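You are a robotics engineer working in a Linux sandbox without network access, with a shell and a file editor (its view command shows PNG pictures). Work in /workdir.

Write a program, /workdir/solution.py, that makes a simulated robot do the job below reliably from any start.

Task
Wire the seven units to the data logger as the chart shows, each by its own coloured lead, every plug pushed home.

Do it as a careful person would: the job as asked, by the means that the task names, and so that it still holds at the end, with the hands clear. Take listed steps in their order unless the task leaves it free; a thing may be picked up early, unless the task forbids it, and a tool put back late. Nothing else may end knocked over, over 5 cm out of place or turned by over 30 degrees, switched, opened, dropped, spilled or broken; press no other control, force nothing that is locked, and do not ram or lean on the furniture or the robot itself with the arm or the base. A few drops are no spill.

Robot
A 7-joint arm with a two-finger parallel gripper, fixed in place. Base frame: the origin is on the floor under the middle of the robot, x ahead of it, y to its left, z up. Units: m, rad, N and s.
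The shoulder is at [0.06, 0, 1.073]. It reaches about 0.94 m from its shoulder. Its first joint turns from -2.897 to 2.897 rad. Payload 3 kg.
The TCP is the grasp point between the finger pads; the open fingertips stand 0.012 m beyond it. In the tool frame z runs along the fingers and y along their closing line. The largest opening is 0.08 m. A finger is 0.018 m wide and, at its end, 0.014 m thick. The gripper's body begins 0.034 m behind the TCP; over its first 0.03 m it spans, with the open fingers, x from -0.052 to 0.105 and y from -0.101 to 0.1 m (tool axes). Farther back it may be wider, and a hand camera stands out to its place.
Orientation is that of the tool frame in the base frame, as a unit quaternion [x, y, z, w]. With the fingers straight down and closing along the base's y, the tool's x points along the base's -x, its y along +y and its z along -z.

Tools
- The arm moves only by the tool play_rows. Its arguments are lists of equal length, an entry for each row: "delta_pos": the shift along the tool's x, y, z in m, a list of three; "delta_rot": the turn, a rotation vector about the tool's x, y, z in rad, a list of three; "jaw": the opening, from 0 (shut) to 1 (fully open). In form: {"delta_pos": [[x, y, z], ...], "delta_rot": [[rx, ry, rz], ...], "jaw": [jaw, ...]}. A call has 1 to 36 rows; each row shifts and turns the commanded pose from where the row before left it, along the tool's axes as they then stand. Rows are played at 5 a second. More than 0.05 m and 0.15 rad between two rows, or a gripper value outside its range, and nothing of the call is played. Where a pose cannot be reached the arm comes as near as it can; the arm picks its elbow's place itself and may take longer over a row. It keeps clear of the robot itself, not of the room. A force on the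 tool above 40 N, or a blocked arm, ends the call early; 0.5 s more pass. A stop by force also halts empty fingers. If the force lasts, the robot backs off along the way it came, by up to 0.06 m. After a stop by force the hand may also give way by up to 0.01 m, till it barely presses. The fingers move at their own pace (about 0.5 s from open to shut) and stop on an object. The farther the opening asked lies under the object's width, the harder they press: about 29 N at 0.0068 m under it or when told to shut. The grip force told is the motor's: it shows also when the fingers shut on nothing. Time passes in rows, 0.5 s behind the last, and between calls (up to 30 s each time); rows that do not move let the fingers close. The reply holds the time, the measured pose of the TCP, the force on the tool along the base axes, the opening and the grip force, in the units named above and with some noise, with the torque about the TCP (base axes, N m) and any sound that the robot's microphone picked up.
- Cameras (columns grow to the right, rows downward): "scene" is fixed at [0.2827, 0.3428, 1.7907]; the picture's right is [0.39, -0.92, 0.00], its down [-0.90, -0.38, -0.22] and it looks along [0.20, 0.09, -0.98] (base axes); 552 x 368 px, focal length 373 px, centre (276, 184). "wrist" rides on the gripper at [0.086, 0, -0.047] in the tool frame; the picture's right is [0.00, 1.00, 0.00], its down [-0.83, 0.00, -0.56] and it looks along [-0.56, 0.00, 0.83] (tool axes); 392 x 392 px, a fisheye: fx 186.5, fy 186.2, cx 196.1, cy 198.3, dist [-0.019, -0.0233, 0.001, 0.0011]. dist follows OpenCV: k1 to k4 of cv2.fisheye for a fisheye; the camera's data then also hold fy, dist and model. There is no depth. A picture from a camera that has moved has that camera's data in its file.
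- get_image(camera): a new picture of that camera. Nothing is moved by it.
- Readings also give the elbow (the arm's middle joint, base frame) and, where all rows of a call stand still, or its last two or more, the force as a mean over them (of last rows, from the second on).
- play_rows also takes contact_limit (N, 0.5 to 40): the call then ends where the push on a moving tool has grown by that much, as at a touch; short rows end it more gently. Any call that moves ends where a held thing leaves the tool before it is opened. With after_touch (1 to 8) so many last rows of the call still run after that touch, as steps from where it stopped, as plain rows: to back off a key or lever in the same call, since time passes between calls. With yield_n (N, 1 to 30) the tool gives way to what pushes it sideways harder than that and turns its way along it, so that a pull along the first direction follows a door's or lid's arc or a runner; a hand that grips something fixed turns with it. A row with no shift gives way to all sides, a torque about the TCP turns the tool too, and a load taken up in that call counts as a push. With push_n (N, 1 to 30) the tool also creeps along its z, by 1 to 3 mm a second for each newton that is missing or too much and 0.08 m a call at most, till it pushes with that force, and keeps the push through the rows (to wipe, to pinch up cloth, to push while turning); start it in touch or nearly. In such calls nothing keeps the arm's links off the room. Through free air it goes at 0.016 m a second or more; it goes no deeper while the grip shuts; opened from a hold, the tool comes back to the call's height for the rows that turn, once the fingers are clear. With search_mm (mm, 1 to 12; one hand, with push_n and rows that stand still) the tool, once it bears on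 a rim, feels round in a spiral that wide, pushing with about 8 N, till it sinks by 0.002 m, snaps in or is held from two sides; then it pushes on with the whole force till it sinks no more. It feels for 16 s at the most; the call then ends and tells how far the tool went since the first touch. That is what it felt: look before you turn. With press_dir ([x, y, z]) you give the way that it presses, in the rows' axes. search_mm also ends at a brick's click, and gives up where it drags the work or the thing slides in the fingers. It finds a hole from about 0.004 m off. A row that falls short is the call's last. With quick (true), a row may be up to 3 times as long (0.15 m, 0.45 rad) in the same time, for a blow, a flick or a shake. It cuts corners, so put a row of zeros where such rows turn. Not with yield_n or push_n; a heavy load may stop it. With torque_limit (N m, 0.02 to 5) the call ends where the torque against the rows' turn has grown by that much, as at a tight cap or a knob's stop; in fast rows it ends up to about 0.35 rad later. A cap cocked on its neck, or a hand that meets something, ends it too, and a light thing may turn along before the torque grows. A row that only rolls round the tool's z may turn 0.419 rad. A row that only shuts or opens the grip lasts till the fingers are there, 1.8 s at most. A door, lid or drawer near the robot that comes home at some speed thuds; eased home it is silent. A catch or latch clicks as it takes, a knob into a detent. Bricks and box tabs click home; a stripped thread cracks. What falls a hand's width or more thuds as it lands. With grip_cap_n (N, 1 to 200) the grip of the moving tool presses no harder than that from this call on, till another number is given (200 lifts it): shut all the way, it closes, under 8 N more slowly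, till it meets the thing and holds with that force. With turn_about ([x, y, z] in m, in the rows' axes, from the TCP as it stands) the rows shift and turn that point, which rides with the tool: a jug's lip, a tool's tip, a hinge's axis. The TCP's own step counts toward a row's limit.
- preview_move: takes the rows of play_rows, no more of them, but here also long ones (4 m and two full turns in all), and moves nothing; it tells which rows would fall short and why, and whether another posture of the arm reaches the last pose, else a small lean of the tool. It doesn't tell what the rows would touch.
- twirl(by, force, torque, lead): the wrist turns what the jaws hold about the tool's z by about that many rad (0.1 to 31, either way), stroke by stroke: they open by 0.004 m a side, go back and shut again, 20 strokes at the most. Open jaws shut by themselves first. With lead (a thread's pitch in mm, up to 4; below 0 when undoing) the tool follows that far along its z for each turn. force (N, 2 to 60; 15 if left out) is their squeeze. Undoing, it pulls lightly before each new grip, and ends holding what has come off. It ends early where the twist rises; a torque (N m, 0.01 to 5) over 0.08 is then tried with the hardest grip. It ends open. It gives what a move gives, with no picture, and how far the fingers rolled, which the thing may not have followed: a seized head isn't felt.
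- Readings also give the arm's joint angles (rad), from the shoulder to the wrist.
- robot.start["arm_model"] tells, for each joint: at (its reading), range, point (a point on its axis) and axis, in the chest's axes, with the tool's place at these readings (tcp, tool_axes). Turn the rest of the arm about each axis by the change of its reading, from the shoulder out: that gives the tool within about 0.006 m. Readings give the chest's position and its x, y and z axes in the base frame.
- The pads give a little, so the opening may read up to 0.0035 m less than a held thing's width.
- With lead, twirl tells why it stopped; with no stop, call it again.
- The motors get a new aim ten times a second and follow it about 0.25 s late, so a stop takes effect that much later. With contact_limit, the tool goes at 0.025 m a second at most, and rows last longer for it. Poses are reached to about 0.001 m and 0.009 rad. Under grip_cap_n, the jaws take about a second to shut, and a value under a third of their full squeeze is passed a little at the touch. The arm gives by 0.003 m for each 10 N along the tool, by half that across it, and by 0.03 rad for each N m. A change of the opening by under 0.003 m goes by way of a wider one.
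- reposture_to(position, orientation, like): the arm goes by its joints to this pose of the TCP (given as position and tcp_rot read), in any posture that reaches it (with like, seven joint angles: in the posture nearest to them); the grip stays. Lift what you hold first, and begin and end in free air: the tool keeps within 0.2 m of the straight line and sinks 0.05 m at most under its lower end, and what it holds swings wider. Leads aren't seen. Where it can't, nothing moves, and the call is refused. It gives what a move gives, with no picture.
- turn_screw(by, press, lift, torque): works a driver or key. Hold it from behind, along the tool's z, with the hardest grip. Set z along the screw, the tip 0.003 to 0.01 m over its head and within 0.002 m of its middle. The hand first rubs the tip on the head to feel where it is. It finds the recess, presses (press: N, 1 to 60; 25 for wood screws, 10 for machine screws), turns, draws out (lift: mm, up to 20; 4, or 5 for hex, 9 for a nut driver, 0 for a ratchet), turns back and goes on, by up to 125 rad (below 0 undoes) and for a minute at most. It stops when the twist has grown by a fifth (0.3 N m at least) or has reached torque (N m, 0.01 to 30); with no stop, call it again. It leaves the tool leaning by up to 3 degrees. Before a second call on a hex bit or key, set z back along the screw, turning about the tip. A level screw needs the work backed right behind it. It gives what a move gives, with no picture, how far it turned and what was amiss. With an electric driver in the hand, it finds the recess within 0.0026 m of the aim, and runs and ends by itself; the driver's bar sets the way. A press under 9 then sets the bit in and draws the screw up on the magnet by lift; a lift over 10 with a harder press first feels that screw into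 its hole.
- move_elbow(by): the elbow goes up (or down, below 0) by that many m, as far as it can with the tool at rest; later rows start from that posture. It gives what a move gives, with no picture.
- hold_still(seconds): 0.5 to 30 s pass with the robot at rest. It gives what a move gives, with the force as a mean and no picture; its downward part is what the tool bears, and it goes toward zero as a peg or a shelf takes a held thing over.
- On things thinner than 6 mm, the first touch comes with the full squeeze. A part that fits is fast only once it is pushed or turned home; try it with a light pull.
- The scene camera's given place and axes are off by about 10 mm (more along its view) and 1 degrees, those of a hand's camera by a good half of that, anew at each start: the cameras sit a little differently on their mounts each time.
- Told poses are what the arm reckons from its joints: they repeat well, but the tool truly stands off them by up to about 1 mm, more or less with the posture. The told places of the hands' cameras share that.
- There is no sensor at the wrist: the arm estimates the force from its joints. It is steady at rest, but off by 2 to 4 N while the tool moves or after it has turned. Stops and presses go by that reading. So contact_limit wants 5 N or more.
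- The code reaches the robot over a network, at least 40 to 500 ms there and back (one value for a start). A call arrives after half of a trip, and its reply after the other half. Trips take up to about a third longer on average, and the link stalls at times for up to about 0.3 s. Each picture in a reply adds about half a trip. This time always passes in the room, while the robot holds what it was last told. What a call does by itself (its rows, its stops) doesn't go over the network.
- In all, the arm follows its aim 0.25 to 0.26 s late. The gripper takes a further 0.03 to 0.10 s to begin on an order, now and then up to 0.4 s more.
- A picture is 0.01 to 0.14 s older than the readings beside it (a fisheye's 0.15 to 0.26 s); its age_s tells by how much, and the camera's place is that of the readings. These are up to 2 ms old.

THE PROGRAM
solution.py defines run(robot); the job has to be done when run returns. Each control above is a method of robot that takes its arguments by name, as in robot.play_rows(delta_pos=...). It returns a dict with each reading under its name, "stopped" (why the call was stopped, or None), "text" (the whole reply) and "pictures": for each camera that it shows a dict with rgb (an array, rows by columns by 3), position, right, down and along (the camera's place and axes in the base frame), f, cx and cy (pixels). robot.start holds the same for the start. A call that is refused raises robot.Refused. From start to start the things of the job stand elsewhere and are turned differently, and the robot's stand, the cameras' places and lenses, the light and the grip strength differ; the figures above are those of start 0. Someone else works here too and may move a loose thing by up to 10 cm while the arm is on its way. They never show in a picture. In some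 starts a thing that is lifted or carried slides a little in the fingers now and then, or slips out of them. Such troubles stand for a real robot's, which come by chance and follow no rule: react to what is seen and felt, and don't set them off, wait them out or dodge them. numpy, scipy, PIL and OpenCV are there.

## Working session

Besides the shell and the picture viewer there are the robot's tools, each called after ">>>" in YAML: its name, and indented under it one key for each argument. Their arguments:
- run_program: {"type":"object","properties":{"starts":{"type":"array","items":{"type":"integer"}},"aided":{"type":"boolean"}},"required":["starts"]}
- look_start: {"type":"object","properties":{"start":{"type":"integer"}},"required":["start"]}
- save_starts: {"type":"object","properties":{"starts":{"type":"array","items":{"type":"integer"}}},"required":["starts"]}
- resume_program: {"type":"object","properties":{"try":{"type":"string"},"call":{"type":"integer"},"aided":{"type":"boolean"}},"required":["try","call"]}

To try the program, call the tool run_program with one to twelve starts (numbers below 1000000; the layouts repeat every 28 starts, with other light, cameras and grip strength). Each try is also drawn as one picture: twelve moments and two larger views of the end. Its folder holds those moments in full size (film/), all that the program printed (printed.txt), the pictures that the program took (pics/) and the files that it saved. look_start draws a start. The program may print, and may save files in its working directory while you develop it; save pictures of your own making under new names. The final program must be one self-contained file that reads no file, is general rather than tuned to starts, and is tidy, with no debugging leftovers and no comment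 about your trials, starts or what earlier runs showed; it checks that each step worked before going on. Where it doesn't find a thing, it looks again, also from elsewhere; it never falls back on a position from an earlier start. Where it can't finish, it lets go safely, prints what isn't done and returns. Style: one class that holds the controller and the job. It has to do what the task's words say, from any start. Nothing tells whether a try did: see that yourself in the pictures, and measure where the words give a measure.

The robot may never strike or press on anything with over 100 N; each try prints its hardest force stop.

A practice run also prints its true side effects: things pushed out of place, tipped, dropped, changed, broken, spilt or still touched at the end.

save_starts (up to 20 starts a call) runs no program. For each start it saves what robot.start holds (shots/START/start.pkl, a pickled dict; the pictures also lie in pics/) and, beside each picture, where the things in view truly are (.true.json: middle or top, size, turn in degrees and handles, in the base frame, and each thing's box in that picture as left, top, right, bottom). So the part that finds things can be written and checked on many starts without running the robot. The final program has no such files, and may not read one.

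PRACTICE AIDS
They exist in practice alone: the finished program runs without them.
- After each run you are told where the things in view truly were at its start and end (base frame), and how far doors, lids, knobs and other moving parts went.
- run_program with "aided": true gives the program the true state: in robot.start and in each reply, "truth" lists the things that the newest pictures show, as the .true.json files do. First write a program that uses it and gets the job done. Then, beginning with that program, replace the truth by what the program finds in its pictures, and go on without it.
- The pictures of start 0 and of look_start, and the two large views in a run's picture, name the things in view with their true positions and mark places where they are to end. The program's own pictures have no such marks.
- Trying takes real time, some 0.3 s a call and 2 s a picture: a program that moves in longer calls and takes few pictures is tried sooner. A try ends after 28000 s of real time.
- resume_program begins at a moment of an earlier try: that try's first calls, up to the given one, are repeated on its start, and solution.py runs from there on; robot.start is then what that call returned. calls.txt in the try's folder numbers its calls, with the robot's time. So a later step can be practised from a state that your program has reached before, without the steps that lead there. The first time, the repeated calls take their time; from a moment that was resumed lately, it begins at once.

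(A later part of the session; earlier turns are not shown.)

```bash
cd /workdir && cat src/e_chart.py src/f_plugs.py
```

```text
    # ---------------------------------------------------------------- reading the chart

    @staticmethod
    def likeness(ink, word):
        """How well a word or a digit is found in a strip of the chart."""
        sheet = cv2.putText(np.zeros((120, 600), np.uint8), word, (20, 90), cv2.FONT_HERSHEY_SIMPLEX, 2.5, 255, 7)
        left, top, width, height = cv2.boundingRect(sheet)
        size, stretches = (DIGIT_SIZE, [1.0]) if word.isdigit() else (LETTER_SIZE, np.arange(0.85, 1.35, 0.04))
        prints = [cv2.resize(sheet[top:top + height, left:left + width], (round(stretch * size * width / height), size),
                             interpolation=cv2.INTER_AREA).astype(np.float32) for stretch in stretches]
        return max(cv2.matchTemplate(ink, cv2.GaussianBlur(np.pad(own, 3), (0, 0), 1.6), cv2.TM_CCOEFF_NORMED).max()
                   for own in prints)

    @staticmethod
    def colour_bars(sheet):
        """The ends of each coloured bar on a picture of the chart, from the top down."""
        hue, depth, _ = cv2.split(cv2.cvtColor(sheet / np.median(sheet[40:160, 280:480], (0, 1)), cv2.COLOR_RGB2HSV))
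        nearest = np.argmin([np.abs((hue - own + 180) % 360 - 180) for own in HUES.values()], 0)
        bars = []
        for i, colour in enumerate(HUES):
            mask = cv2.morphologyEx(np.uint8((nearest == i) & (depth > 0.3)), cv2.MORPH_OPEN, np.ones((5, 41)))
            _, labels, stats, middles = cv2.connectedComponentsWithStats(mask)
            on_board = np.abs(middles[:, 0] - mask.shape[1] / 2) < 220
            sizes = stats[:, cv2.CC_STAT_AREA] * (stats[:, cv2.CC_STAT_HEIGHT] < 30) * on_board
            if sizes.any():
                rows, columns = np.nonzero(labels == sizes.argmax())
                ends = columns.mean() + np.array([-1, 1]) * np.sqrt(3) * columns.std()
                bars.append((rows.mean(), colour, np.column_stack([ends, np.polyval(np.polyfit(columns, rows, 1), ends)])))
        return [bar[1:] for bar in sorted(bars, key=lambda bar: bar[0])]

    def chart_in(self, view):
        """The unit and the port of each lead as a picture of the chart gives them, or None."""
        board = self.grid(np.arange(-0.38, 0.38, 0.001), 0.0, np.arange(0.27, -0.04, -0.001))
        board[..., 1] = CHART_FOOT + CHART_LEAN * board[..., 2]
        sheet = self.pick(view.rgb, self.project(view, board), cv2.INTER_CUBIC).clip(1, 255)
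        bars, best = self.colour_bars(sheet), (-np.inf, None)
        for gap in range(len(LEADS) if len(bars) == len(HUES) else 0):
            colours = [colour for colour, _ in bars]
            colours.insert(gap, "white")
            ends = np.array([[x, PITCH * (row + 1)] for row in range(len(LEADS)) if row != gap for x in BAR], float)
            seen = np.vstack([bar for _, bar in bars])
            warp = cv2.findHomography(seen, ends)[0]
            if warp is None or np.abs(cv2.perspectiveTransform(seen[None], warp) - ends)[..., 1].max() > 4:
                continue
            page = cv2.warpPerspective(sheet.max(2), warp, (640, 8 * PITCH), flags=cv2.INTER_CUBIC)
            ink = 1 - page / (cv2.morphologyEx(page, cv2.MORPH_CLOSE, np.ones((25, 25))) + 1)
            lines = [ink[PITCH * row + PITCH // 2:PITCH * (row + 1) + PITCH // 2] for row in range(len(LEADS))]
            columns, scores = [], []
            for sockets, column in ((UNITS, NAME_COLUMN), (PORTS, PORT_COLUMN)):
                table = np.array([[self.likeness(line[:, column], socket.name.replace("port ", ""))
                                   - 9 * (socket.kind != LEADS[colour]) for socket in sockets]
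                                  for line, colour in zip(lines, colours)])
                rows, picks = linear_sum_assignment(-table)
                columns.append([sockets[i] for i in picks])
                scores += list(table[rows, picks])
            best = max(best, (min(scores), dict(zip(colours, zip(*columns)))), key=lambda reading: reading[0])
        return best[1] if best[0] > 0.45 else None

    def read_chart(self):
        """Read the chart from several places, until two readings agree."""
        readings = []
        for eye, tilt in CHART_VIEWS:
            chart = self.chart_in(self.hover(eye, tilt))
            if chart and chart in readings:
                self.chart = chart
                return
            readings.append(chart)
        raise self.Failed("the chart could not be read")
    # ---------------------------------------------------------------- seeing leads and plugs

    @staticmethod
    def whiteness(rgb):
        """How surely each pixel is paler than the table round it, and set off from it by an edge."""
        pale = rgb.min(2)
        unshaded = cv2.blur(np.where(rgb.max(2) < 0.3, 1, pale), (3, 3))
        unshaded = cv2.morphologyEx(unshaded, cv2.MORPH_CLOSE, np.ones((21, 21)))
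        usual = np.maximum(cv2.morphologyEx(unshaded, cv2.MORPH_OPEN, np.ones((45, 45))),
                           cv2.medianBlur(np.uint8(np.clip(unshaded * 100, 1, 255)), 81) / np.float32(100))
        slope = np.hypot(*np.gradient(np.log(cv2.GaussianBlur(rgb.mean(2), (0, 0), 1) + 0.05)))
        _, areas = cv2.connectedComponents(np.uint8(slope < 0.02), connectivity=4)
        sizes = np.bincount(areas.ravel())
        table = (np.bincount(areas.ravel(), np.ravel(pale > 1.12 * usual)) < 0.6 * sizes) & (sizes > 150)
        beside = cv2.dilate(cv2.blur(pale, (3, 3)) * (table[areas] & (areas > 0)), np.ones((9, 9)))
        return np.clip((pale / np.maximum(usual, beside) - 1.05) / 0.14, 0, 1)

    def lead_masks(self, view):
        """For each lead, how surely each pixel of a hand's picture shows it."""
        if view.leads is None:
            ground = self.grid(np.arange(-0.44, 0.36, 0.004), np.arange(-0.3, -0.02, 0.004), 0.0)
            table = self.pick(view.rgb, self.project(view, ground)).reshape(-1, 3)
            rgb = view.rgb / np.median(table[table.sum(1) > 40], 0)
            hue, depth, light = cv2.split(cv2.cvtColor(rgb, cv2.COLOR_RGB2HSV))
            chroma = depth * light
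            depth = chroma / (light + 0.15)
            nearest = np.argmin([np.abs((hue - own + 180) % 360 - 180) for own in HUES.values()], 0)
            view.leads = {}
            for i, colour in enumerate(HUES):
                own = chroma * (nearest == i)
                full = np.maximum(cv2.dilate(own, np.ones((5, 5))), 0.22)
                view.leads[colour] = np.clip(2.5 * own / full - 0.8, 0, 1) * np.clip((depth - 0.12) / 0.1, 0, 1)
            view.leads["white"] = self.whiteness(rgb) * (depth < 0.25)
        return view.leads

    @staticmethod
    def plug_parts(colour):
        """Corners of what surely shows a plug's colour (body, sleeve), of what may, and of its tip."""
        kind = LEADS[colour]
        half = np.array([kind.width, BODY, kind.height]) / 2
        body = np.array([signs * (half - BEVEL * (1 - edge))
                         for signs in product((-1, 1), repeat=3) for edge in np.eye(3)])

        def cone(*rings):
            return np.array([[radius * np.cos(a), -BODY / 2 - back, radius * np.sin(a)]
                             for a in np.arange(8) * np.pi / 4 for radius, back in rings])

        lit = body[body[:, 2] > 0] if colour == "white" else body
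        tip = np.array(list(product((-0.5, 0.5), (0, 1), (-0.5, 0.5)))) * [kind.mouth[0], kind.tip, kind.mouth[1]]
        return lit, cone((0.002, 0), (0.001, 0.016)), body, cone((0.0045, 0), (0.004, 0.02)), tip + BODY / 2 * AHEAD

    def outside(self, view, points, pixels):
        """How far the pixels lie outside the outline of a convex part."""
        corners = self.project(view, points)
        corners = corners[cv2.convexHull(corners.astype(np.float32), returnPoints=False)[:, 0]]
        normals = (np.roll(corners, -1, 0) - corners)[:, ::-1] * [1, -1]
        normals /= np.linalg.norm(normals, axis=1, keepdims=True) + 1e-9
        return (pixels @ normals.T - (corners * normals).sum(1)).max(1)

    def shape(self, view, parts):
        """A mask of the pixels that convex parts, each given by its corners, take up in a picture."""
        mask = np.zeros(view.rgb.shape[:2], np.float32)
        for part in parts:
            corners = self.project(view, part).reshape(-1, 2)
            if corners.min() > -1000:
                cv2.fillConvexPoly(mask, cv2.convexHull(np.int32(corners * 16)), 1, shift=4)
        return mask

    def outline(self, view, plugs, parts=slice(2, 4)):
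        return self.shape(view, [plug.centre + part @ plug.axes.T
                                 for plug in plugs for part in self.plug_parts(plug.colour)[parts]])

    def hidden(self, view, colour, others=()):
        """How surely other leads or the other plugs hide each pixel."""
        masks = [mask for other, mask in self.lead_masks(view).items() if other != colour]
        return cv2.dilate(np.max(masks + [self.outline(view, others), view.ignored], 0), np.ones((2, 2)))

    def patch(self, view, plug, others):
        """The pixels round a plug, how much they show of its lead and how little they are hidden."""
        middle = self.project(view, plug.centre)
        reach = 0.033 * view.focal[0] / np.linalg.norm(plug.centre - self.eye(view)[0])
        rows, columns = np.indices(view.rgb.shape[:2])
        near = np.hypot(columns - middle[0], rows - middle[1]) < reach
        return (np.column_stack([columns[near], rows[near]]), self.lead_masks(view)[plug.colour][near],
                1 - self.hidden(view, plug.colour, others)[near])

    def fit_plug(self, views, plug, spread, others=(), steps=20):
        """The plug, shifted and turned in its own axes within about the spread, that best fits the pictures."""
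        parts, spread = self.plug_parts(plug.colour), np.array(spread)
        patches = [self.patch(view, plug, others) for view in views]
        shown, clear = (np.concatenate([patch[i] for patch in patches]) for i in (1, 2))

        def posed(units):
            change = np.zeros(6)
            change[spread > 0] = units * spread[spread > 0]
            return plug.centre + plug.axes @ change[:3], plug.axes @ Rotation.from_rotvec(change[3:]).as_matrix()

        def distances(units, parts):
            centre, axes = posed(units)
            return np.hstack([[self.outside(view, centre + part @ axes.T, pixels) for part in parts]
                              for view, (pixels, _, _) in zip(views, patches)])

        def misses(units):
            cover = 0.5 - 0.5 * np.tanh(distances(units, parts[:4]))
            return np.r_[(np.clip(shown, cover[:2].max(0), cover.max(0)) - shown) * clear, units]

        fit = least_squares(misses, np.zeros(np.count_nonzero(spread)), max_nfev=steps, ftol=1e-3)
        lit, sleeve, body, cable, tip = distances(fit.x, parts)
        zones = (lit < -0.5, (sleeve < 0) & (body > 1), (body > 1) & (body < 4) & (cable > 0), (tip < 1) & (body > 1))
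        shares = [(shown * clear)[zone].sum() / (0.9 * clear[zone].sum() + 0.1 * zone.sum() + 1) for zone in zones]
        return Plug(plug.colour, *posed(fit.x), np.dot(shares, (1, 0.5, -0.7, -0.3 * (plug.colour != "white"))) - 0.5)

    def plug_guesses(self, colour, evidence, corner, spots):
        """Among spots on a millimetre map of a lead's colour, the likeliest plug and its likeliest reverse."""
        half = LEADS[colour].width / 2
        body = self.grid(np.linspace(0.0015 - half, half - 0.0015, 4), np.linspace(-0.012, 0.012, 7), 0.0)
        tail = self.grid(0.0, -np.linspace(0.016, 0.03, 6), 0.0)
        flanks = self.grid([-half - 0.004, half + 0.004], np.linspace(-0.012, 0.012, 5), 0.0)
        ends = self.grid([-half, half], [-0.02, 0.018], 0.0)
        front = self.grid(np.linspace(-half, half, 5), 0.019, 0.0)
        parts = [part.reshape(-1, 3) for part in (body, tail, flanks, ends, front)]
        weights = np.concatenate([np.full(len(part), weight / len(part))
                                  for part, weight in zip(parts, (1.5, 0.5, -0.4, -0.3, -0.3))])
        turns = [self.level(heading) for heading in np.arange(24) * np.pi / 12]
        scores = np.array([self.pick(evidence, (spots[:, None] + np.vstack(parts) @ turn.T - corner)[..., :2] / 0.001)
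                           @ weights for turn in turns])
        turn, spot = np.unravel_index(scores.argmax(), scores.shape)
        scores[:, np.linalg.norm(spots - spots[spot], axis=1) > 0.01] = -9
        scores[np.abs((np.arange(24) - turn) % 24 - 12) > 3] = -9
        picks = (turn, spot), np.unravel_index(scores.argmax(), scores.shape)
        return [Plug(colour, spots[j], turns[i], 0) for i, j in picks]

    def lying_plugs(self, view, colour):
        """The plugs of one lead that lie on the table in a picture, the surest first."""
        xs = self.eye(view)[0][0] + np.arange(-0.2, 0.2, 0.001)
        ground = self.grid(xs, np.arange(-0.35, -0.002, 0.001), LEADS[colour].height / 2)
        pixels = self.project(view, ground)
        disc = cv2.getStructuringElement(cv2.MORPH_ELLIPSE, (13, 13)).astype(np.float32)
        untried = (np.linalg.norm(pixels - view.centre, axis=2) < 168) & (ground[..., 1] < -0.008)
        seated, found = [self.seated(socket, own) for socket, own in self.filled.items()], []
        for _ in range(5):
            hidden = self.pick(self.hidden(view, colour, seated + found), pixels)
            shown = self.pick(self.lead_masks(view)[colour], pixels) * (1 - hidden)
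            own, other = (cv2.filter2D(mask, -1, disc / disc.sum()) for mask in (shown, hidden))
            spots = ground[untried & (own > 0.4) & (own > 0.75 * (1 - other))][::3]
            if len(spots) < 8:
                break
            guesses = self.plug_guesses(colour, 2 * shown + hidden - 1, ground[0, 0], spots)
            untried &= np.linalg.norm(ground - guesses[0].centre, axis=2) > 0.009
            plug = max((self.fit_plug([view], guess, FLAT_ON_TABLE, seated + found, steps=6) for guess in guesses),
                       key=lambda plug: plug.match)
            found += [plug] * int(plug.match > 0.45 and plug.centre[1] < -0.006)
        found = [self.fit_plug([view], plug, FLAT_ON_TABLE, seated + [p for p in found if p is not plug])
                 for plug in found]
        return sorted((plug for plug in found if plug.match > 0.55), key=lambda plug: -plug.match)

    def hover(self, eye, tilt):
        """A picture from a place, or from as near to it as the arm reaches."""
        axes = self.hand(0, tilt)
        goal = np.array(eye) - axes @ CAMERA
        inward = (-self.origin @ self.axes - goal) * [1, 1, 0]
        for _ in range(6):
            if self.reaches(goal, axes):
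                break
            goal += 0.025 * inward / np.linalg.norm(inward)
        self.travel(goal, axes, jaw=0.08, rest=2)
        return self.look()

    def look_down(self, x, y):
        """A picture from over a place; notes where free plugs lie in it."""
        view = self.hover([x, min(y, HOVER_Y), 0.2], -0.25)
        view.plugs = [plug for colour in LEADS if self.open_ends(colour)
                      for plug in self.lying_plugs(view, colour)[:len(self.open_ends(colour))]]
        self.lying = view.plugs + [
            old for old in self.lying if abs(old.centre[0] - x) > 0.13
            and all(np.linalg.norm(old.centre - plug.centre) > 0.02 for plug in view.plugs)]
        return view

    def seek(self, colour):
        """A picture from over a free plug of the lead, or over both, or None."""
        def middle(plugs):
            spots = np.array([plug.centre[:2] for plug in plugs if plug.colour == colour])
            return [spots[np.linalg.norm(spots - spots[0], axis=1) < 0.09].mean(0)] if len(spots) else []

        known = [spot + [aside, 0] for spot in middle(self.lying) for aside in (0, -0.06, 0.06)]
        start = known[0][0] if known else self.place[0]
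        for place in known + sorted(STATIONS, key=lambda place: abs(place[0] - start)) + CORNERS:
            found = None
            for _ in range(3):
                view = self.look_down(*place)
                seen = middle(view.plugs)
                if not seen:
                    break
                found = view
                if abs(seen[0][0] - place[0]) < 0.03 and abs(min(seen[0][1], HOVER_Y) - min(place[1], HOVER_Y)) < 0.05:
                    break
                place = seen[0]
            if found:
                return found
        return None
```

```bash
cd /workdir && cat src/g_map.py src/h_take.py
```

```text
    # ---------------------------------------------------------------- mapping the cables

    @staticmethod
    def cells(points):
        return (np.asarray(points)[..., :2] - MAP_CORNER) / 0.001

    def clouds(self, view, others):
        """Points of each lead: what one picture shows of it, at the height where other pictures show it too."""
        eye = self.eye(view)[0]
        ground = self.grid(np.arange(eye[0] - 0.3, min(eye[0] + 0.3, TABLE_END + 0.04), 0.001), np.arange(-0.38, 0.03, 0.001), 0.0)
        pixels = self.project(view, ground)
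        for colour, mask in self.lead_masks(view).items():
            shown = self.pick(mask, pixels) > 0.4
            rising = (eye - ground[shown]) / eye[2]
            rays = ground[shown] + HEIGHTS[:, None, None] * rising
            volume = np.zeros((len(HEIGHTS), *shown.shape), np.float32)
            for other in others:
                likely = np.maximum(self.lead_masks(other)[colour], 0.25 * self.hidden(other, colour))
                volume[:, shown] += map_coordinates(likely, self.project(other, rays).T[::-1], order=1).T
            weight, *layers = (cv2.GaussianBlur(layer, (0, 0), 3)[shown] for layer in (np.float32(shown), *volume))
            agreement = np.array(layers) / weight
            best = agreement[1:-1].argmax(0) + 1
            under, peak, over = (agreement[best + step, np.arange(len(best))] for step in (-1, 0, 1))
            height = HEIGHTS[best] + 0.002 * (over - under) / np.maximum(2 * peak - under - over, 1e-6)
            on_face = (ground[shown][:, 1] > 0) & (height > 0.018)
            sure = (peak > 0.7) & (peak >= np.maximum(under, over)) & ~on_face
            yield colour, (ground[shown] + height[:, None] * rising)[sure]

    def survey(self, *views):
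        """Maps of where each lead lies and how high, from pictures from above and two more beside each."""
        counts, sums = ({colour: np.zeros(MAP_SHAPE, np.float32) for colour in LEADS} for _ in range(2))
        middles, plugs, seen = np.array([self.eye(view)[0][0] for view in views]), [], []
        for index, view in enumerate(views):
            def nearest(x):
                return np.abs(np.subtract.outer(x, middles)).argmin(-1) == index

            trio = [view] + [self.hover(self.eye(view)[0] + [aside, -0.05, 0], -0.1) for aside in (0.05, -0.05)]
            for one in trio:
                for colour, points in self.clouds(one, [other for other in trio if other is not one]):
                    cells = np.round(self.cells(points)[:, ::-1]).astype(int)
                    kept = nearest(points[:, 0]) & ((cells >= 0) & (cells < MAP_SHAPE)).all(1)
                    np.add.at(counts[colour], tuple(cells[kept].T), 1)
                    np.add.at(sums[colour], tuple(cells[kept].T), points[kept, 2])
            plugs += [plug for plug in view.plugs if nearest(plug.centre[0])]
            seen += trio
        counts, sums = ({colour: cv2.blur(layer, (3, 3)) for colour, layer in maps.items()} for maps in (counts, sums))
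        return SimpleNamespace(cover={colour: np.minimum(count / 2.4, 1) for colour, count in counts.items()},
                               height={colour: sums[colour] / (counts[colour] + 1e-6) for colour in LEADS},
                               plugs=plugs, views=seen)

    def survey_table(self):
        return self.survey(*[self.look_down(*place) for place in STATIONS])

    def stroke(self, points, thickness):
        """A map of the cells along a line through the points."""
        return cv2.polylines(np.zeros(MAP_SHAPE, np.float32), [np.int32(self.cells(points))], False, 1, thickness)

    def follow(self, scene, colour, place, heading, steps, taken=0):
        """Points and headings along a cable, backwards from a place on it, passing by the cells that are taken."""
        own = scene.cover[colour] * (1 - taken)
        other = np.max([cover for lead, cover in scene.cover.items() if lead != colour], 0) + taken
        likely, bends, path, blind = np.maximum(own, 0.3 * np.minimum(other, 1)), np.linspace(-0.5, 0.5, 21), [], 0
        likely, heights = cv2.blur(np.float32(likely), (3, 3)), np.float32(own * scene.height[colour])
        while len(path) < steps and blind < 8:
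            rays = place - np.array([np.outer(np.arange(2, 18) * 0.001, self.forward(heading + b)) for b in bends])
            best = np.argmax(self.pick(likely, self.cells(rays)).mean(1) - 0.3 * bends ** 2)
            shown, height = (self.pick(np.float32(layer), self.cells(rays))[best, :5].mean() for layer in (own, heights))
            heading += bends[best]
            place = place - 0.004 * self.forward(heading)
            place[2] = height / shown if shown > 0.2 else place[2]
            blind = 0 if shown > 0.2 else blind + 1
            path.append((place, heading))
        return path[:len(path) - blind]

    def trace(self, scene, plug, steps=55, taken=0):
        start = plug.centre - plug.axes[:, 1] * (BODY / 2 + SLEEVE)
        return self.follow(scene, plug.colour, start, self.heading(plug.axes), steps, taken)

    def seated_strand(self, scene, colour, steps=55):
        """The cable that leaves a lead's plugged-in end, and a map of the cells of its first half."""
        for twin in self.seated_ends(colour):
            path = self.trace(scene, twin, steps)
            return path, self.stroke([twin.centre] + [place for place, _ in path[:55]], 7)
        return [], 0

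    def own_cable(self, scene, plug):
        """The cable behind a free plug, told from the strand that leaves the lead's plugged-in end."""
        return self.trace(scene, plug, taken=self.seated_strand(scene, plug.colour)[1])

    def both_ways(self, scene, colour, taken):
        """The paths to either side from a place on the longest piece of a cable that is not taken."""
        cable = cv2.morphologyEx(np.uint8(scene.cover[colour] * (1 - taken) > 0.6), cv2.MORPH_OPEN, np.ones((3, 3)))
        _, labels, stats, _ = cv2.connectedComponentsWithStats(cable)
        if stats[1:, cv2.CC_STAT_AREA].max(initial=0) < 80:
            return []
        cells = np.argwhere(labels == 1 + stats[1:, cv2.CC_STAT_AREA].argmax())
        middle = cells[len(cells) // 8]
        way = np.linalg.svd(cells[np.linalg.norm(cells - middle, axis=1) < 10] - middle)[2][0]
        start = np.r_[MAP_CORNER + 0.001 * middle[::-1], scene.height[colour][tuple(middle)]]
        one, other = (self.follow(scene, colour, start, np.arctan2(-way[1], way[0]) + turn, 130, taken)
                      for turn in (0, np.pi))
        whole = [(place, heading + np.pi) for place, heading in other[::-1]] + one
        return [whole, [(place, heading + np.pi) for place, heading in whole[::-1]]] if whole else []

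    def loose_ends(self, scene, colour):
        """The free plugs of a lead, each with its cable, found by following the cable to its ends."""
        strand, taken = self.seated_strand(scene, colour, 130)
        paths = self.both_ways(scene, colour, taken) if len(strand) < 95 else []
        if strand:
            joint = strand[:55][-1][0]
            paths = [max(paths, key=lambda path: np.linalg.norm(path[-1][0] - joint), default=strand[55:])]
        for path in paths:
            unseen = np.clip(CABLE + BODY + SLEEVE - 0.004 * (len(path) + len(strand[:55])), 0, 0.06)
            path = [(place, (heading + 2 * np.pi) % (2 * np.pi) - np.pi) for place, heading in path[::-1]]
            if len(path) > 12:
                end, heading = path[0][0], path[2][1]
                hidden = unseen * (end[1] > -0.01)
                yield (Plug(colour, end + (hidden - BODY / 2) * self.forward(heading), self.level(heading), 0),
                       path[max(round((BODY + SLEEVE - hidden) / 0.004), 0):][:55])
    # ---------------------------------------------------------------- taking a plug

    def footprint(self, plug, back, front, margin):
        """A map of the cells under a plug, from so far behind its middle to so far before it."""
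        half = LEADS[plug.colour].width / 2 + margin
        corners = plug.centre + np.array([[-half, -back, 0], [half, -back, 0], [half, front, 0], [-half, front, 0]]) @ plug.axes.T
        return cv2.fillConvexPoly(np.zeros(MAP_SHAPE, np.float32), np.int32(self.cells(corners) * 16), 1, shift=4)

    def clutter(self, scene, plug, path):
        """A function that gives what stands in a rectangle over a floor, a plug and its own cable aside.

        It gives five areas in mm²: of flat, low and high cables, of loose plugs and of fixed things.
        """
        top, loose, fixed = np.zeros((3, *MAP_SHAPE), np.float32)
        fixed[round(-MAP_CORNER[1] / 0.001) - 1:] = 1
        for other in scene.plugs:
            if other.colour != plug.colour or np.linalg.norm(other.centre - plug.centre) > 0.012:
                loose += self.footprint(other, BODY / 2 + 0.003, BODY / 2 + LEADS[other.colour].tip, 0.001)
        for socket, colour in self.filled.items():
            # At the height of the sockets the fingers are wider than at their tips.
            fixed += self.footprint(self.seated(socket, colour), BODY / 2 + 0.022, BODY / 2, 0.003)
            fixed += self.footprint(self.seated(socket, colour), BODY / 2 + 0.004, BODY / 2, 0.012)
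        own = self.footprint(plug, BODY / 2 + SLEEVE, BODY / 2 + 0.006, 0.005) * np.float32(plug.centre[2] + 0.018)
        for place, _ in path:
            cv2.circle(own, np.int32(self.cells(place)).tolist(), 5, place[2] + 0.014, -1)
        tip = self.footprint(plug, -BODY / 2, BODY / 2 + 0.02, 0.002) * (plug.centre[2] + 0.018)
        for colour, cover in scene.cover.items():
            ceiling = np.maximum(own * (colour == plug.colour), tip * (colour == "white"))
            lead = (cover > 0.45) & ((ceiling == 0) | (scene.height[colour] > ceiling))
            lead = cv2.morphologyEx(np.uint8(lead), cv2.MORPH_OPEN, np.ones((2, 2)))
            top = np.maximum(top, lead * np.maximum(scene.height[colour], 0.001))
            loose += cv2.morphologyEx(lead * (scene.height[colour] < 0.02), cv2.MORPH_OPEN,
                                      cv2.getStructuringElement(cv2.MORPH_ELLIPSE, (11, 11)))
        layers = np.dstack([top, 0.016 * (loose > 0), HOUSING_Z * (fixed > 0)]).astype(np.float32)

        def areas(centre, heading, across, along, floor=0.0, headroom=1.0):
            spots = centre + self.grid(np.arange(*across, 0.001), np.arange(*along, 0.001), 0.0) @ self.level(heading).T
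            cable, plugs, things = (self.pick(layers, self.cells(spots), cv2.INTER_NEAREST) - floor).T
            cable = cable * (cable < headroom)
            raised, high = np.clip((cable - 0.005) / 0.003, 0, 1), np.clip((cable - 0.016) / 0.006, 0, 1)
            return np.sum([(cable > 0) - raised, raised - high, high, plugs > 0, things > 0], (1, 2))

        return areas

    def hand_fits(self, place, heading, floor=0.0):
        """Whether the hand, with its fingers down on a floor, stays clear of the devices and their plugs."""
        sine, cosine = np.sin(heading), np.cos(heading)
        need = 0.004 + 0.1 * abs(sine) + max(0.022 * cosine, -0.11 * cosine)
        if floor < 0.008 and any(abs(socket.x - place[0] - 0.06 * np.sign(sine) * cosine) < 0.08 for socket in self.filled):
            need += 0.035 * abs(sine)
        return abs(heading) < 2.2 and -place[1] > need

    def rate_grip(self, areas, place, heading, width, skew, play, run=0.0, aside=0.0, floor=0.0):
        """What it costs to close the fingers on something over a floor.

        They may slide up to it by a run along its cable, or come in from aside and push high cables away.
        """
        gap, thin = (width + 0.022 * abs(np.tan(skew))) / 2 + play, width < 0.006
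        span = -gap - FINGER, gap + FINGER
        found = areas(place - run * self.forward(heading), heading + skew, span, (-0.01, 0.013), floor,
                      HEADROOM if aside else 1)
        cost = (2.5 if thin else 6) * skew ** 2 + 0.3 * (play < 0.004) + found @ (0, 1 / 12, 1 / 15, 1 / 3, 1 / 3)
        flat = found[0]
        if run:
            swept = areas(place, heading, span, (0.013 - run, 0.011))
            cost += 0.4 + 10 * run + swept @ (1 / 200, 1 / 25, 1 / 150, 1 / 80, 1 / 3)
            flat += swept[0]
        if aside:
            entry = areas(place, heading + skew, np.add(span, aside) + [-0.002, 0.002], (-0.017, 0.013), floor + HEADROOM - 0.005)
            cost += 0.5 + 20 * abs(aside) + entry @ (1 / 15, 1 / 15, 1 / 15, 1 / 3, 1 / 3)
        cost += flat / 8 if thin else min(flat / 20, 1)
        cost += sum(3 * (np.linalg.norm((place - spot)[:2]) < reach) for spot, reach in self.missed)
        return Grip(cost, place, heading + skew, width, 2 * gap, flat > 8 and not thin, run, aside, floor)

    def plan_grip(self, plug, areas):
        """The least hindered way to grip a plug for plugging it in, or None."""
        kind, heading, grips = LEADS[plug.colour], self.heading(plug.axes), []
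        for run, aside in [(run, 0) for run in (0, 0.02, 0.035, 0.05)] + [(0, aside) for aside in ASIDE]:
            ends = -BODY / 2 - run, BODY / 2 + kind.tip - run
            covered = areas(plug.centre, heading, (-kind.width / 2, kind.width / 2), ends, 0, HEADROOM if aside else 1)[1:3].sum()
            for skew, back, play, shift in product((0, -0.15, 0.15, -0.3, 0.3, -0.45, 0.45), (0.0025, 0, 0.006),
                                                   (0.005, 0.003), (0, -0.0015, 0.0015)):
                place = plug.centre + self.level(heading) @ [shift, -back, 0]
                entry = place - run * self.forward(heading) + aside * self.level(heading + skew)[:, 0]
                if self.hand_fits(place, heading + skew) and self.hand_fits(entry, heading + skew):
                    grip = self.rate_grip(areas, place, heading, kind.width, skew, play, run, aside)
                    extra = covered / 20 + 100 * abs(back - 0.0025) + 200 * abs(shift)
                    grips.append(grip._replace(cost=grip.cost + extra))
        return min(grips, key=lambda grip: grip.cost, default=None)

    def holds_on(self, plug, path, areas):
        """The least hindered hold at each place along a plug's cable and, where it is seen, on the plug itself."""
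        kind = LEADS[plug.colour]
        places = [(place, heading, 0.0045, BODY / 2 + SLEEVE + 0.004 * (i + 1), 0.5 + 0.04 * i)
                  for i, (place, heading) in enumerate(path)]
        if plug.match:
            places += [(plug.centre - back * plug.axes[:, 1], self.heading(plug.axes), size, back, extra)
                       for back, size, extra in ((0.003, kind.width, 0), (0.009, kind.width, 0), (0.014, kind.width, 0.3),
                                                 (0.026, 0.008, 0.5), (-0.013, kind.width, 1.5),
                                                 (-0.025, kind.mouth[0] - 0.001, 2))]
        for place, heading, size, back, extra in places:
            floor, holds = max(place[2] - 0.008, 0), []
            for skew, reverse in product(np.linspace(-0.75, 0.75, 7), (0, 1)):
< truncated lines 224-248 >
...5, 0.03)) @ [1 / 150, 1 / 50, 1 / 60, 1 / 30, 1 / 30]
                    + areas(place, 0, (-0.022, 0.022), (-0.012, 0.012)) @ [0, 1 / 100, 1 / 100, 1 / 30, 1 / 30]
                    + 100 * max(-self.slack_left(plug, hold, place), retreat - 0.06, 0) + self.unrest(plug, spot))

        behind = areas(hold.grip.place, hold.pointing, (-0.018, 0.018), (-0.035, -0.009), hold.grip.floor)
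        spots = self.grid(np.clip(plug.centre[0] + np.arange(-0.11, 0.115, 0.01), -0.5, 0.32),
                          np.arange(-0.2, -0.075, 0.01), 0.0)
        spot = min(spots.reshape(-1, 3), key=cost)
        return behind @ (0, 0.01, 0.01, 0.017, 0.017) + 0.5 * cost(spot), spot

    def plan_drag(self, plug, hold, areas):
        """The cost of dragging a plug by its cable to a place with room for the fingers, and where the hand goes."""
        start, kind, drags = hold.grip.place * [1, 1, 0], LEADS[plug.colour], []
        for far, veer in product((0.04, 0.055, 0.07, 0.09, 0.11), np.linspace(-1.2, 1.2, 9)):
            goal = start - far * self.forward(hold.pointing + veer)
            line = (plug.centre - goal) * [1, 1, 0]
            heading, pulled = np.arctan2(-line[0], line[1]), np.linalg.norm(line) - hold.back
            spot = goal + hold.back * self.forward(heading)
            fits = self.hand_fits(goal, hold.grip.heading) and goal[1] > TABLE_FRONT and goal[0] < TABLE_END
            if fits and pulled > 0.02:
                after = self.rate_grip(areas, spot, heading, kind.width, 0, 0.005).cost + 5 * (not self.hand_fits(spot, heading))
                snagged = areas(spot, heading, (-0.01, 0.01), (-0.02, pulled - 0.014)) @ (0.01, 0.01, 0.003, 0.005, 0.005)
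                swept = areas(goal, hold.pointing + veer, (-0.018, 0.018), (-0.012, far - 0.01), hold.grip.floor)
                drags.append((1 + 0.4 * min(after, 10) + snagged + swept @ (0.003, 0.012, 0.02, 0.003, 0.3) + 0.4 * veer ** 2
                              + 100 * max(-self.slack_left(plug, hold, goal), 0) + 0.5 * self.unrest(plug, spot), goal))
        return min(drags, key=lambda drag: drag[0], default=(np.inf, None))

    def plan_draw(self, plug, path, areas):
        """The least hindered way to free a plug, as a hold and a goal, or None.

        A cable that is lifted far behind its plug takes a lasting kink, so there it is only dragged.
        """
        best = None
        for hold in sorted(self.holds_on(plug, path, areas), key=lambda hold: hold.cost):
            if best is None or hold.cost + 0.3 < best[0].cost:
                cost, goal = (self.plan_lift if hold.back < LIFT_REACH else self.plan_drag)(plug, hold, areas)
                if hold.cost + cost < (best[0].cost if best else np.inf):
                    best = hold._replace(cost=hold.cost + cost), goal
        return best

    def lower(self, place, aside, opening):
        """Lower the open fingers gently, coming in from aside; gives by how much something stopped them short."""
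        self.move((place + aside + 0.055 * UP, None, FAST), jaw=opening)
        self.move((place + aside + 0.016 * UP, None, 0.012), *[(place + 0.016 * UP, None, 0.007)] * bool(aside.any()))
        if self.move((place, None, SLOW), contact_limit=6):
            return 0.0
        short = self.place[2] - place[2]
        self.move((np.r_[place[:2], self.place[2] + 0.001], None, SLOW))
        return short

    def refit(self, scene, plug, *views):
        others = [other for other in scene.plugs if np.linalg.norm(other.centre - plug.centre) > 0.012]
        return self.fit_plug(views, plug, LIFTED, others)

    def look_again(self, scene, plug, grip, tilt):
        """The plug as it is seen from close over a grip."""
        self.travel(np.r_[grip.place[:2], 0.08], self.hand(grip.heading, tilt), jaw=0.06, rest=2)
        near = self.look()
        found = self.refit(scene, plug, scene.views[0], near)
        self.note("near", near, plug, found)
        if found.match < plug.match - 0.35 or np.linalg.norm((found.centre - plug.centre)[:2]) > 0.008:
            raise self.Failed(f"the {plug.colour} plug no longer lies where it did")
        return found

    @staticmethod
    def stoop(plug, path):
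        """By how much a plug's middle is raised and its nose dips, going by the height of its cable."""
        kind, behind = LEADS[plug.colour], BODY / 2 + SLEEVE + 0.004
        rise = path[0][0][2] - kind.height / 2 if path else 0.0
        rise *= rise > 0.004
        slope = min(rise / (behind + BODY / 2), (rise + 0.0035) / (behind + BODY / 2 + kind.tip + 0.003))
        raised = max(plug.centre[2] - kind.height / 2 - 0.0015, rise - behind * slope)
        return raised, np.arcsin(np.clip((rise - raised) / behind, 0, 0.5))

    def take(self, scene, plug, path, grip, tilt):
        """Grip a plug; gives its pose in the tool's axes."""
        kind, (raised, dip) = LEADS[plug.colour], self.stoop(plug, path)
        self.missed.append((grip.place, 0.005))
        found = self.look_again(scene, plug, grip, max(tilt - dip, 0.03))
        place = np.r_[(grip.place + found.centre - plug.centre)[:2], GRIP_Z + max(raised, 0.0035 * grip.shallow)]
        run = grip.run * self.forward(self.heading(found.axes))
        aside = grip.aside * self.level(grip.heading)[:, 0]
        if self.lower(place - run, aside, grip.opening) > (0.002 if grip.shallow else 0.0055):
            raise self.Failed(f"something lies in the way of the fingers at the {plug.colour} plug")
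        if grip.run and not self.move((self.place + run, None, SLOW), contact_limit=8):
            self.move((np.r_[(place - run)[:2], self.place[2]], None, SLOW))
            raise self.Failed(f"the fingers could not slide up to the {plug.colour} plug")
        self.move(jaw=0, rest=1)
        if self.reply["width"] > kind.width + 0.001 and not grip.shallow:
            self.move(jaw=grip.opening, rest=1)
            self.move((place + 0.004 * UP, None, SLOW))
            self.move(jaw=0, rest=1)
        if self.askew(kind) and self.hand_fits(place + 0.045 * AHEAD, grip.heading):
            self.grip_rolled(kind, np.r_[place[:2], 0.01 + raised], grip.heading)
        centre = (np.r_[found.centre[:2], kind.height / 2 + raised] - self.place) @ self.turn
        upright, askew = self.holds(kind.width), self.askew(kind)
        if (grip.run or grip.aside) and (upright or askew):
            self.move((self.place + (0.003 if grip.run else 0.012) * UP - run + aside, None, 0.008))
        if not upright:
            why = f"the fingers closed to {self.reply['width']:.4f} m on the {plug.colour} plug"
            if askew:
                self.missed.pop()
                self.upsets += 1
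                kink = self.plan_unkink(scene, plug, path) if self.upsets % 3 == 1 else None
                self.unkink(kink) if kink else self.turn_over(plug, grip.heading)
            raise self.Failed(why)
        self.missed.pop()
        axes = Rotation.from_euler("xz", [-dip, grip.heading]).as_matrix()
        return Plug(plug.colour, centre * [1, 0, 1], self.turn.T @ axes, 1)

    def askew(self, kind):
        """Whether the fingers hold an angular plug across its narrow side or across its edges."""
        across_edges = kind.width + 0.001 < self.reply["width"] < np.hypot(kind.width, kind.height)
        return not kind.round and (self.holds(kind.height) or across_edges)

    def grip_rolled(self, kind, centre, heading):
        """Close on a plug that rests on an edge with the hand rolled to either side, and set it flat."""
        place, axes, square = self.place, self.turn, self.hand(heading, 0.1)
        self.move(jaw=0.023, rest=1)
        for roll in (0.3, -0.3):
            rolled = Rotation.from_rotvec(roll * self.forward(heading)).as_matrix() @ square
            self.move((centre - 0.013 * rolled[:, 2], rolled, SLOW))
            self.move((centre - 0.008 * rolled[:, 2], None, 0.001), contact_limit=6)
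            self.move(jaw=0, rest=1)
            self.note("rolled", roll)
            if self.holds(kind.width):
                self.move((centre + (kind.height / 2 + 0.001) * UP, square, SLOW))
                self.move(jaw=kind.width + 0.002, rest=1)
                break
            self.move(jaw=0.023, rest=1)
        self.move((place, axes, SLOW))
        self.move(jaw=0, rest=1)

    def plan_unkink(self, scene, plug, path):
        """A grip on the sharpest bend in a plug's cable that the fingers can get at, or None."""
        areas, best = self.clutter(scene, plug, path), (0.55, None)
        for (before, first), (middle, _), (after, last) in zip(path[:40], path[3:], path[6:]):
            place, heading = (before + 2 * middle + after) / 4, ((first + last + np.pi) / 2) % np.pi - np.pi / 2
            if abs(last - first) > best[0] and self.hand_fits(place, heading) and place[1] > TABLE_FRONT:
                grip = self.rate_grip(areas, place, heading, 0.014, 0, 0.004, floor=max(place[2] - 0.01, 0))
                best = (abs(last - first), grip) if grip.cost < 3 else best
        return best[1]

    def unkink(self, grip):
        """Let go of a plug, and squeeze straight the bend in its cable that keeps it from lying flat."""
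        self.note("unkink", grip)
        self.let_go(0.023)
        self.travel(np.r_[grip.place[:2], 0.08], self.hand(grip.heading, 0.05))
        if self.lower(np.r_[grip.place[:2], grip.floor + PINCH_Z], np.zeros(3), grip.opening) < 0.004:
            self.move(jaw=0, rest=2)
        self.let_go(grip.opening)

    def turn_over(self, plug, heading):
        """Tip a plug that stands on its narrow side on to its broad side."""
        here, square = self.place, self.hand(heading, 0.1)
        spot = np.r_[here[0], min(here[1], -0.11 - 0.05 * abs(np.sin(heading))), CARRY_Z]
        for side in (1, -1) if self.upsets % 2 else (-1, 1):
            axes = Rotation.from_rotvec(0.85 * side * self.forward(heading)).as_matrix() @ square
            if self.reaches(spot, axes):
                break
        self.move((here + 0.025 * UP, None, 0.012), (spot, square, 0.02), (spot, axes, 0.02))
        self.move(jaw=0.04, rest=3)
        self.move((spot + 0.04 * UP, axes, 0.02), (spot + 0.04 * UP, square, 0.02))
        self.moved(plug, spot)

    def moved(self, plug, *places):
        """Note that a plug has left its place, and where it is to be sought now."""
        self.lying = [plug._replace(centre=place) for place in places] + [
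            other for other in self.lying if np.linalg.norm(other.centre - plug.centre) > 0.012]

    def holds(self, size):
        return abs(self.reply["width"] - (size - 0.0008)) < 0.001

    def let_go(self, opening=0.013):
        """Open a little and rise clear."""
        self.move(jaw=max(self.reply["width"] + 0.005, opening, self.jaw * 0.08), rest=2)
        away = -self.turn[:, 2] / -self.turn[2, 2]
        self.move((self.place + 0.012 * away - 0.003 * AHEAD, None, 0.013),
                  (self.place + max(0.09 - self.place[2], 0.012) * away - 0.003 * AHEAD, None, 0.025))

    def cable_offset(self, colour, grip):
        """How far a cable runs beside a grip, as seen from close by."""
        self.travel(np.r_[grip.place[:2], 0.08 + 0.7 * grip.floor], self.hand(grip.heading, 0.05), jaw=0.06, rest=2)
        view, across = self.look(), np.arange(-0.007, 0.0072, 0.0005)
        spots = grip.place + self.grid(across, np.arange(-0.003, 0.0035, 0.001), 0.0) @ self.level(grip.heading).T
        shown = self.pick(self.lead_masks(view)[colour], self.project(view, spots)).mean(0)
        if shown.max() < 0.25:
            raise self.Failed(f"the {colour} cable no longer lies where it did")
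        return self.level(grip.heading)[:, 0] * (shown @ across) / shown.sum()

    def pinch(self, scene, plug, hold):
        """Take a hold on a plug or on its cable, and come off the table with it."""
        grip = hold.grip
        self.missed.append((grip.place, 0.012))
        if hold.back < 0.027:
            shift = self.look_again(scene, plug, grip, 0.05).centre - plug.centre
        else:
            shift = self.cable_offset(plug.colour, grip)
        place = np.r_[(grip.place + shift)[:2], grip.floor + PINCH_Z + 0.004 * grip.shallow]
        aside = grip.aside * self.level(grip.heading)[:, 0]
        if self.lower(place, aside, grip.opening) > 0.004:
            raise self.Failed(f"something lies in the way of the fingers at the {plug.colour} lead")
        self.move(jaw=0, rest=1)
        if not max(0.0015, grip.width - 0.007) < self.reply["width"] < grip.width + 0.003:
            raise self.Failed(f"the fingers closed to {self.reply['width']:.4f} m on the {plug.colour} lead")
        self.missed.pop()
        self.move((self.place + aside + 0.004 * UP, None, 0.007))

    def lift(self, plug, hold, goal):
        """Lift a plug out of the clutter and lay it down at a goal, pointing at the faces."""
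        pointing = (hold.pointing + np.pi) % (2 * np.pi) - np.pi
        heading = np.clip(hold.grip.heading - pointing, -2.1, 2.1)
        trail = self.forward(pointing + heading - hold.grip.heading)
        back = self.place + 0.014 * UP - (0.03 + max(plug.centre[1] + 0.01, 0)) * (hold.back > 0) * self.forward(pointing)
        back[1] = min(back[1], self.place[1])
        down = np.r_[(goal - hold.back * trail)[:2], PINCH_Z + np.interp(hold.back, (0.035, 0.05), (0.007, 0.015))]
        while not self.hand_fits(down, heading):
            down[1] -= 0.01
        high = 0.06 + max(0.5 * abs(hold.back), 2 * hold.grip.floor)
        self.moved(plug, down + hold.back * trail)
        if not self.move((back, None, 0.012), (np.r_[back[:2], high], None, 0.02),
                         (np.r_[(down + (0.01 + hold.back / 2) * trail)[:2], high], self.hand(heading, 0.05), 0.02),
                         (down + 0.012 * UP + 0.008 * trail, None, 0.012)):
            raise self.Failed(f"the {plug.colour} lead caught on its way")
        self.move((down, None, SLOW), contact_limit=6)

    def drag(self, plug, hold, goal):
        """Pull a plug along the table by its cable, the fingers just over what lies there."""
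        line, here = (plug.centre - goal) * [1, 1, 0], self.place
        self.moved(plug, goal + hold.back * line / np.linalg.norm(line))
        if not self.move((here + 0.012 * UP, None, 0.006), (goal + (here[2] + 0.012) * UP, None, 0.008)):
            raise self.Failed(f"the {plug.colour} lead caught on its way")

    def draw_out(self, scene, plug, hold, goal):
        """Bring a plug to where the fingers have room."""
        self.note("draw", scene, plug, hold, goal)
        self.pinch(scene, plug, hold)
        (self.lift if hold.back < LIFT_REACH else self.drag)(plug, hold, goal)
        self.laid.append(self.lying[0].centre * [1, 1, 0])
        # A cable may spring up between the fingers; they open wide so as not to take it along.
        self.let_go(np.interp(hold.back, (0.035, 0.05), (0.013, 0.05)))
        self.note("freed")
```

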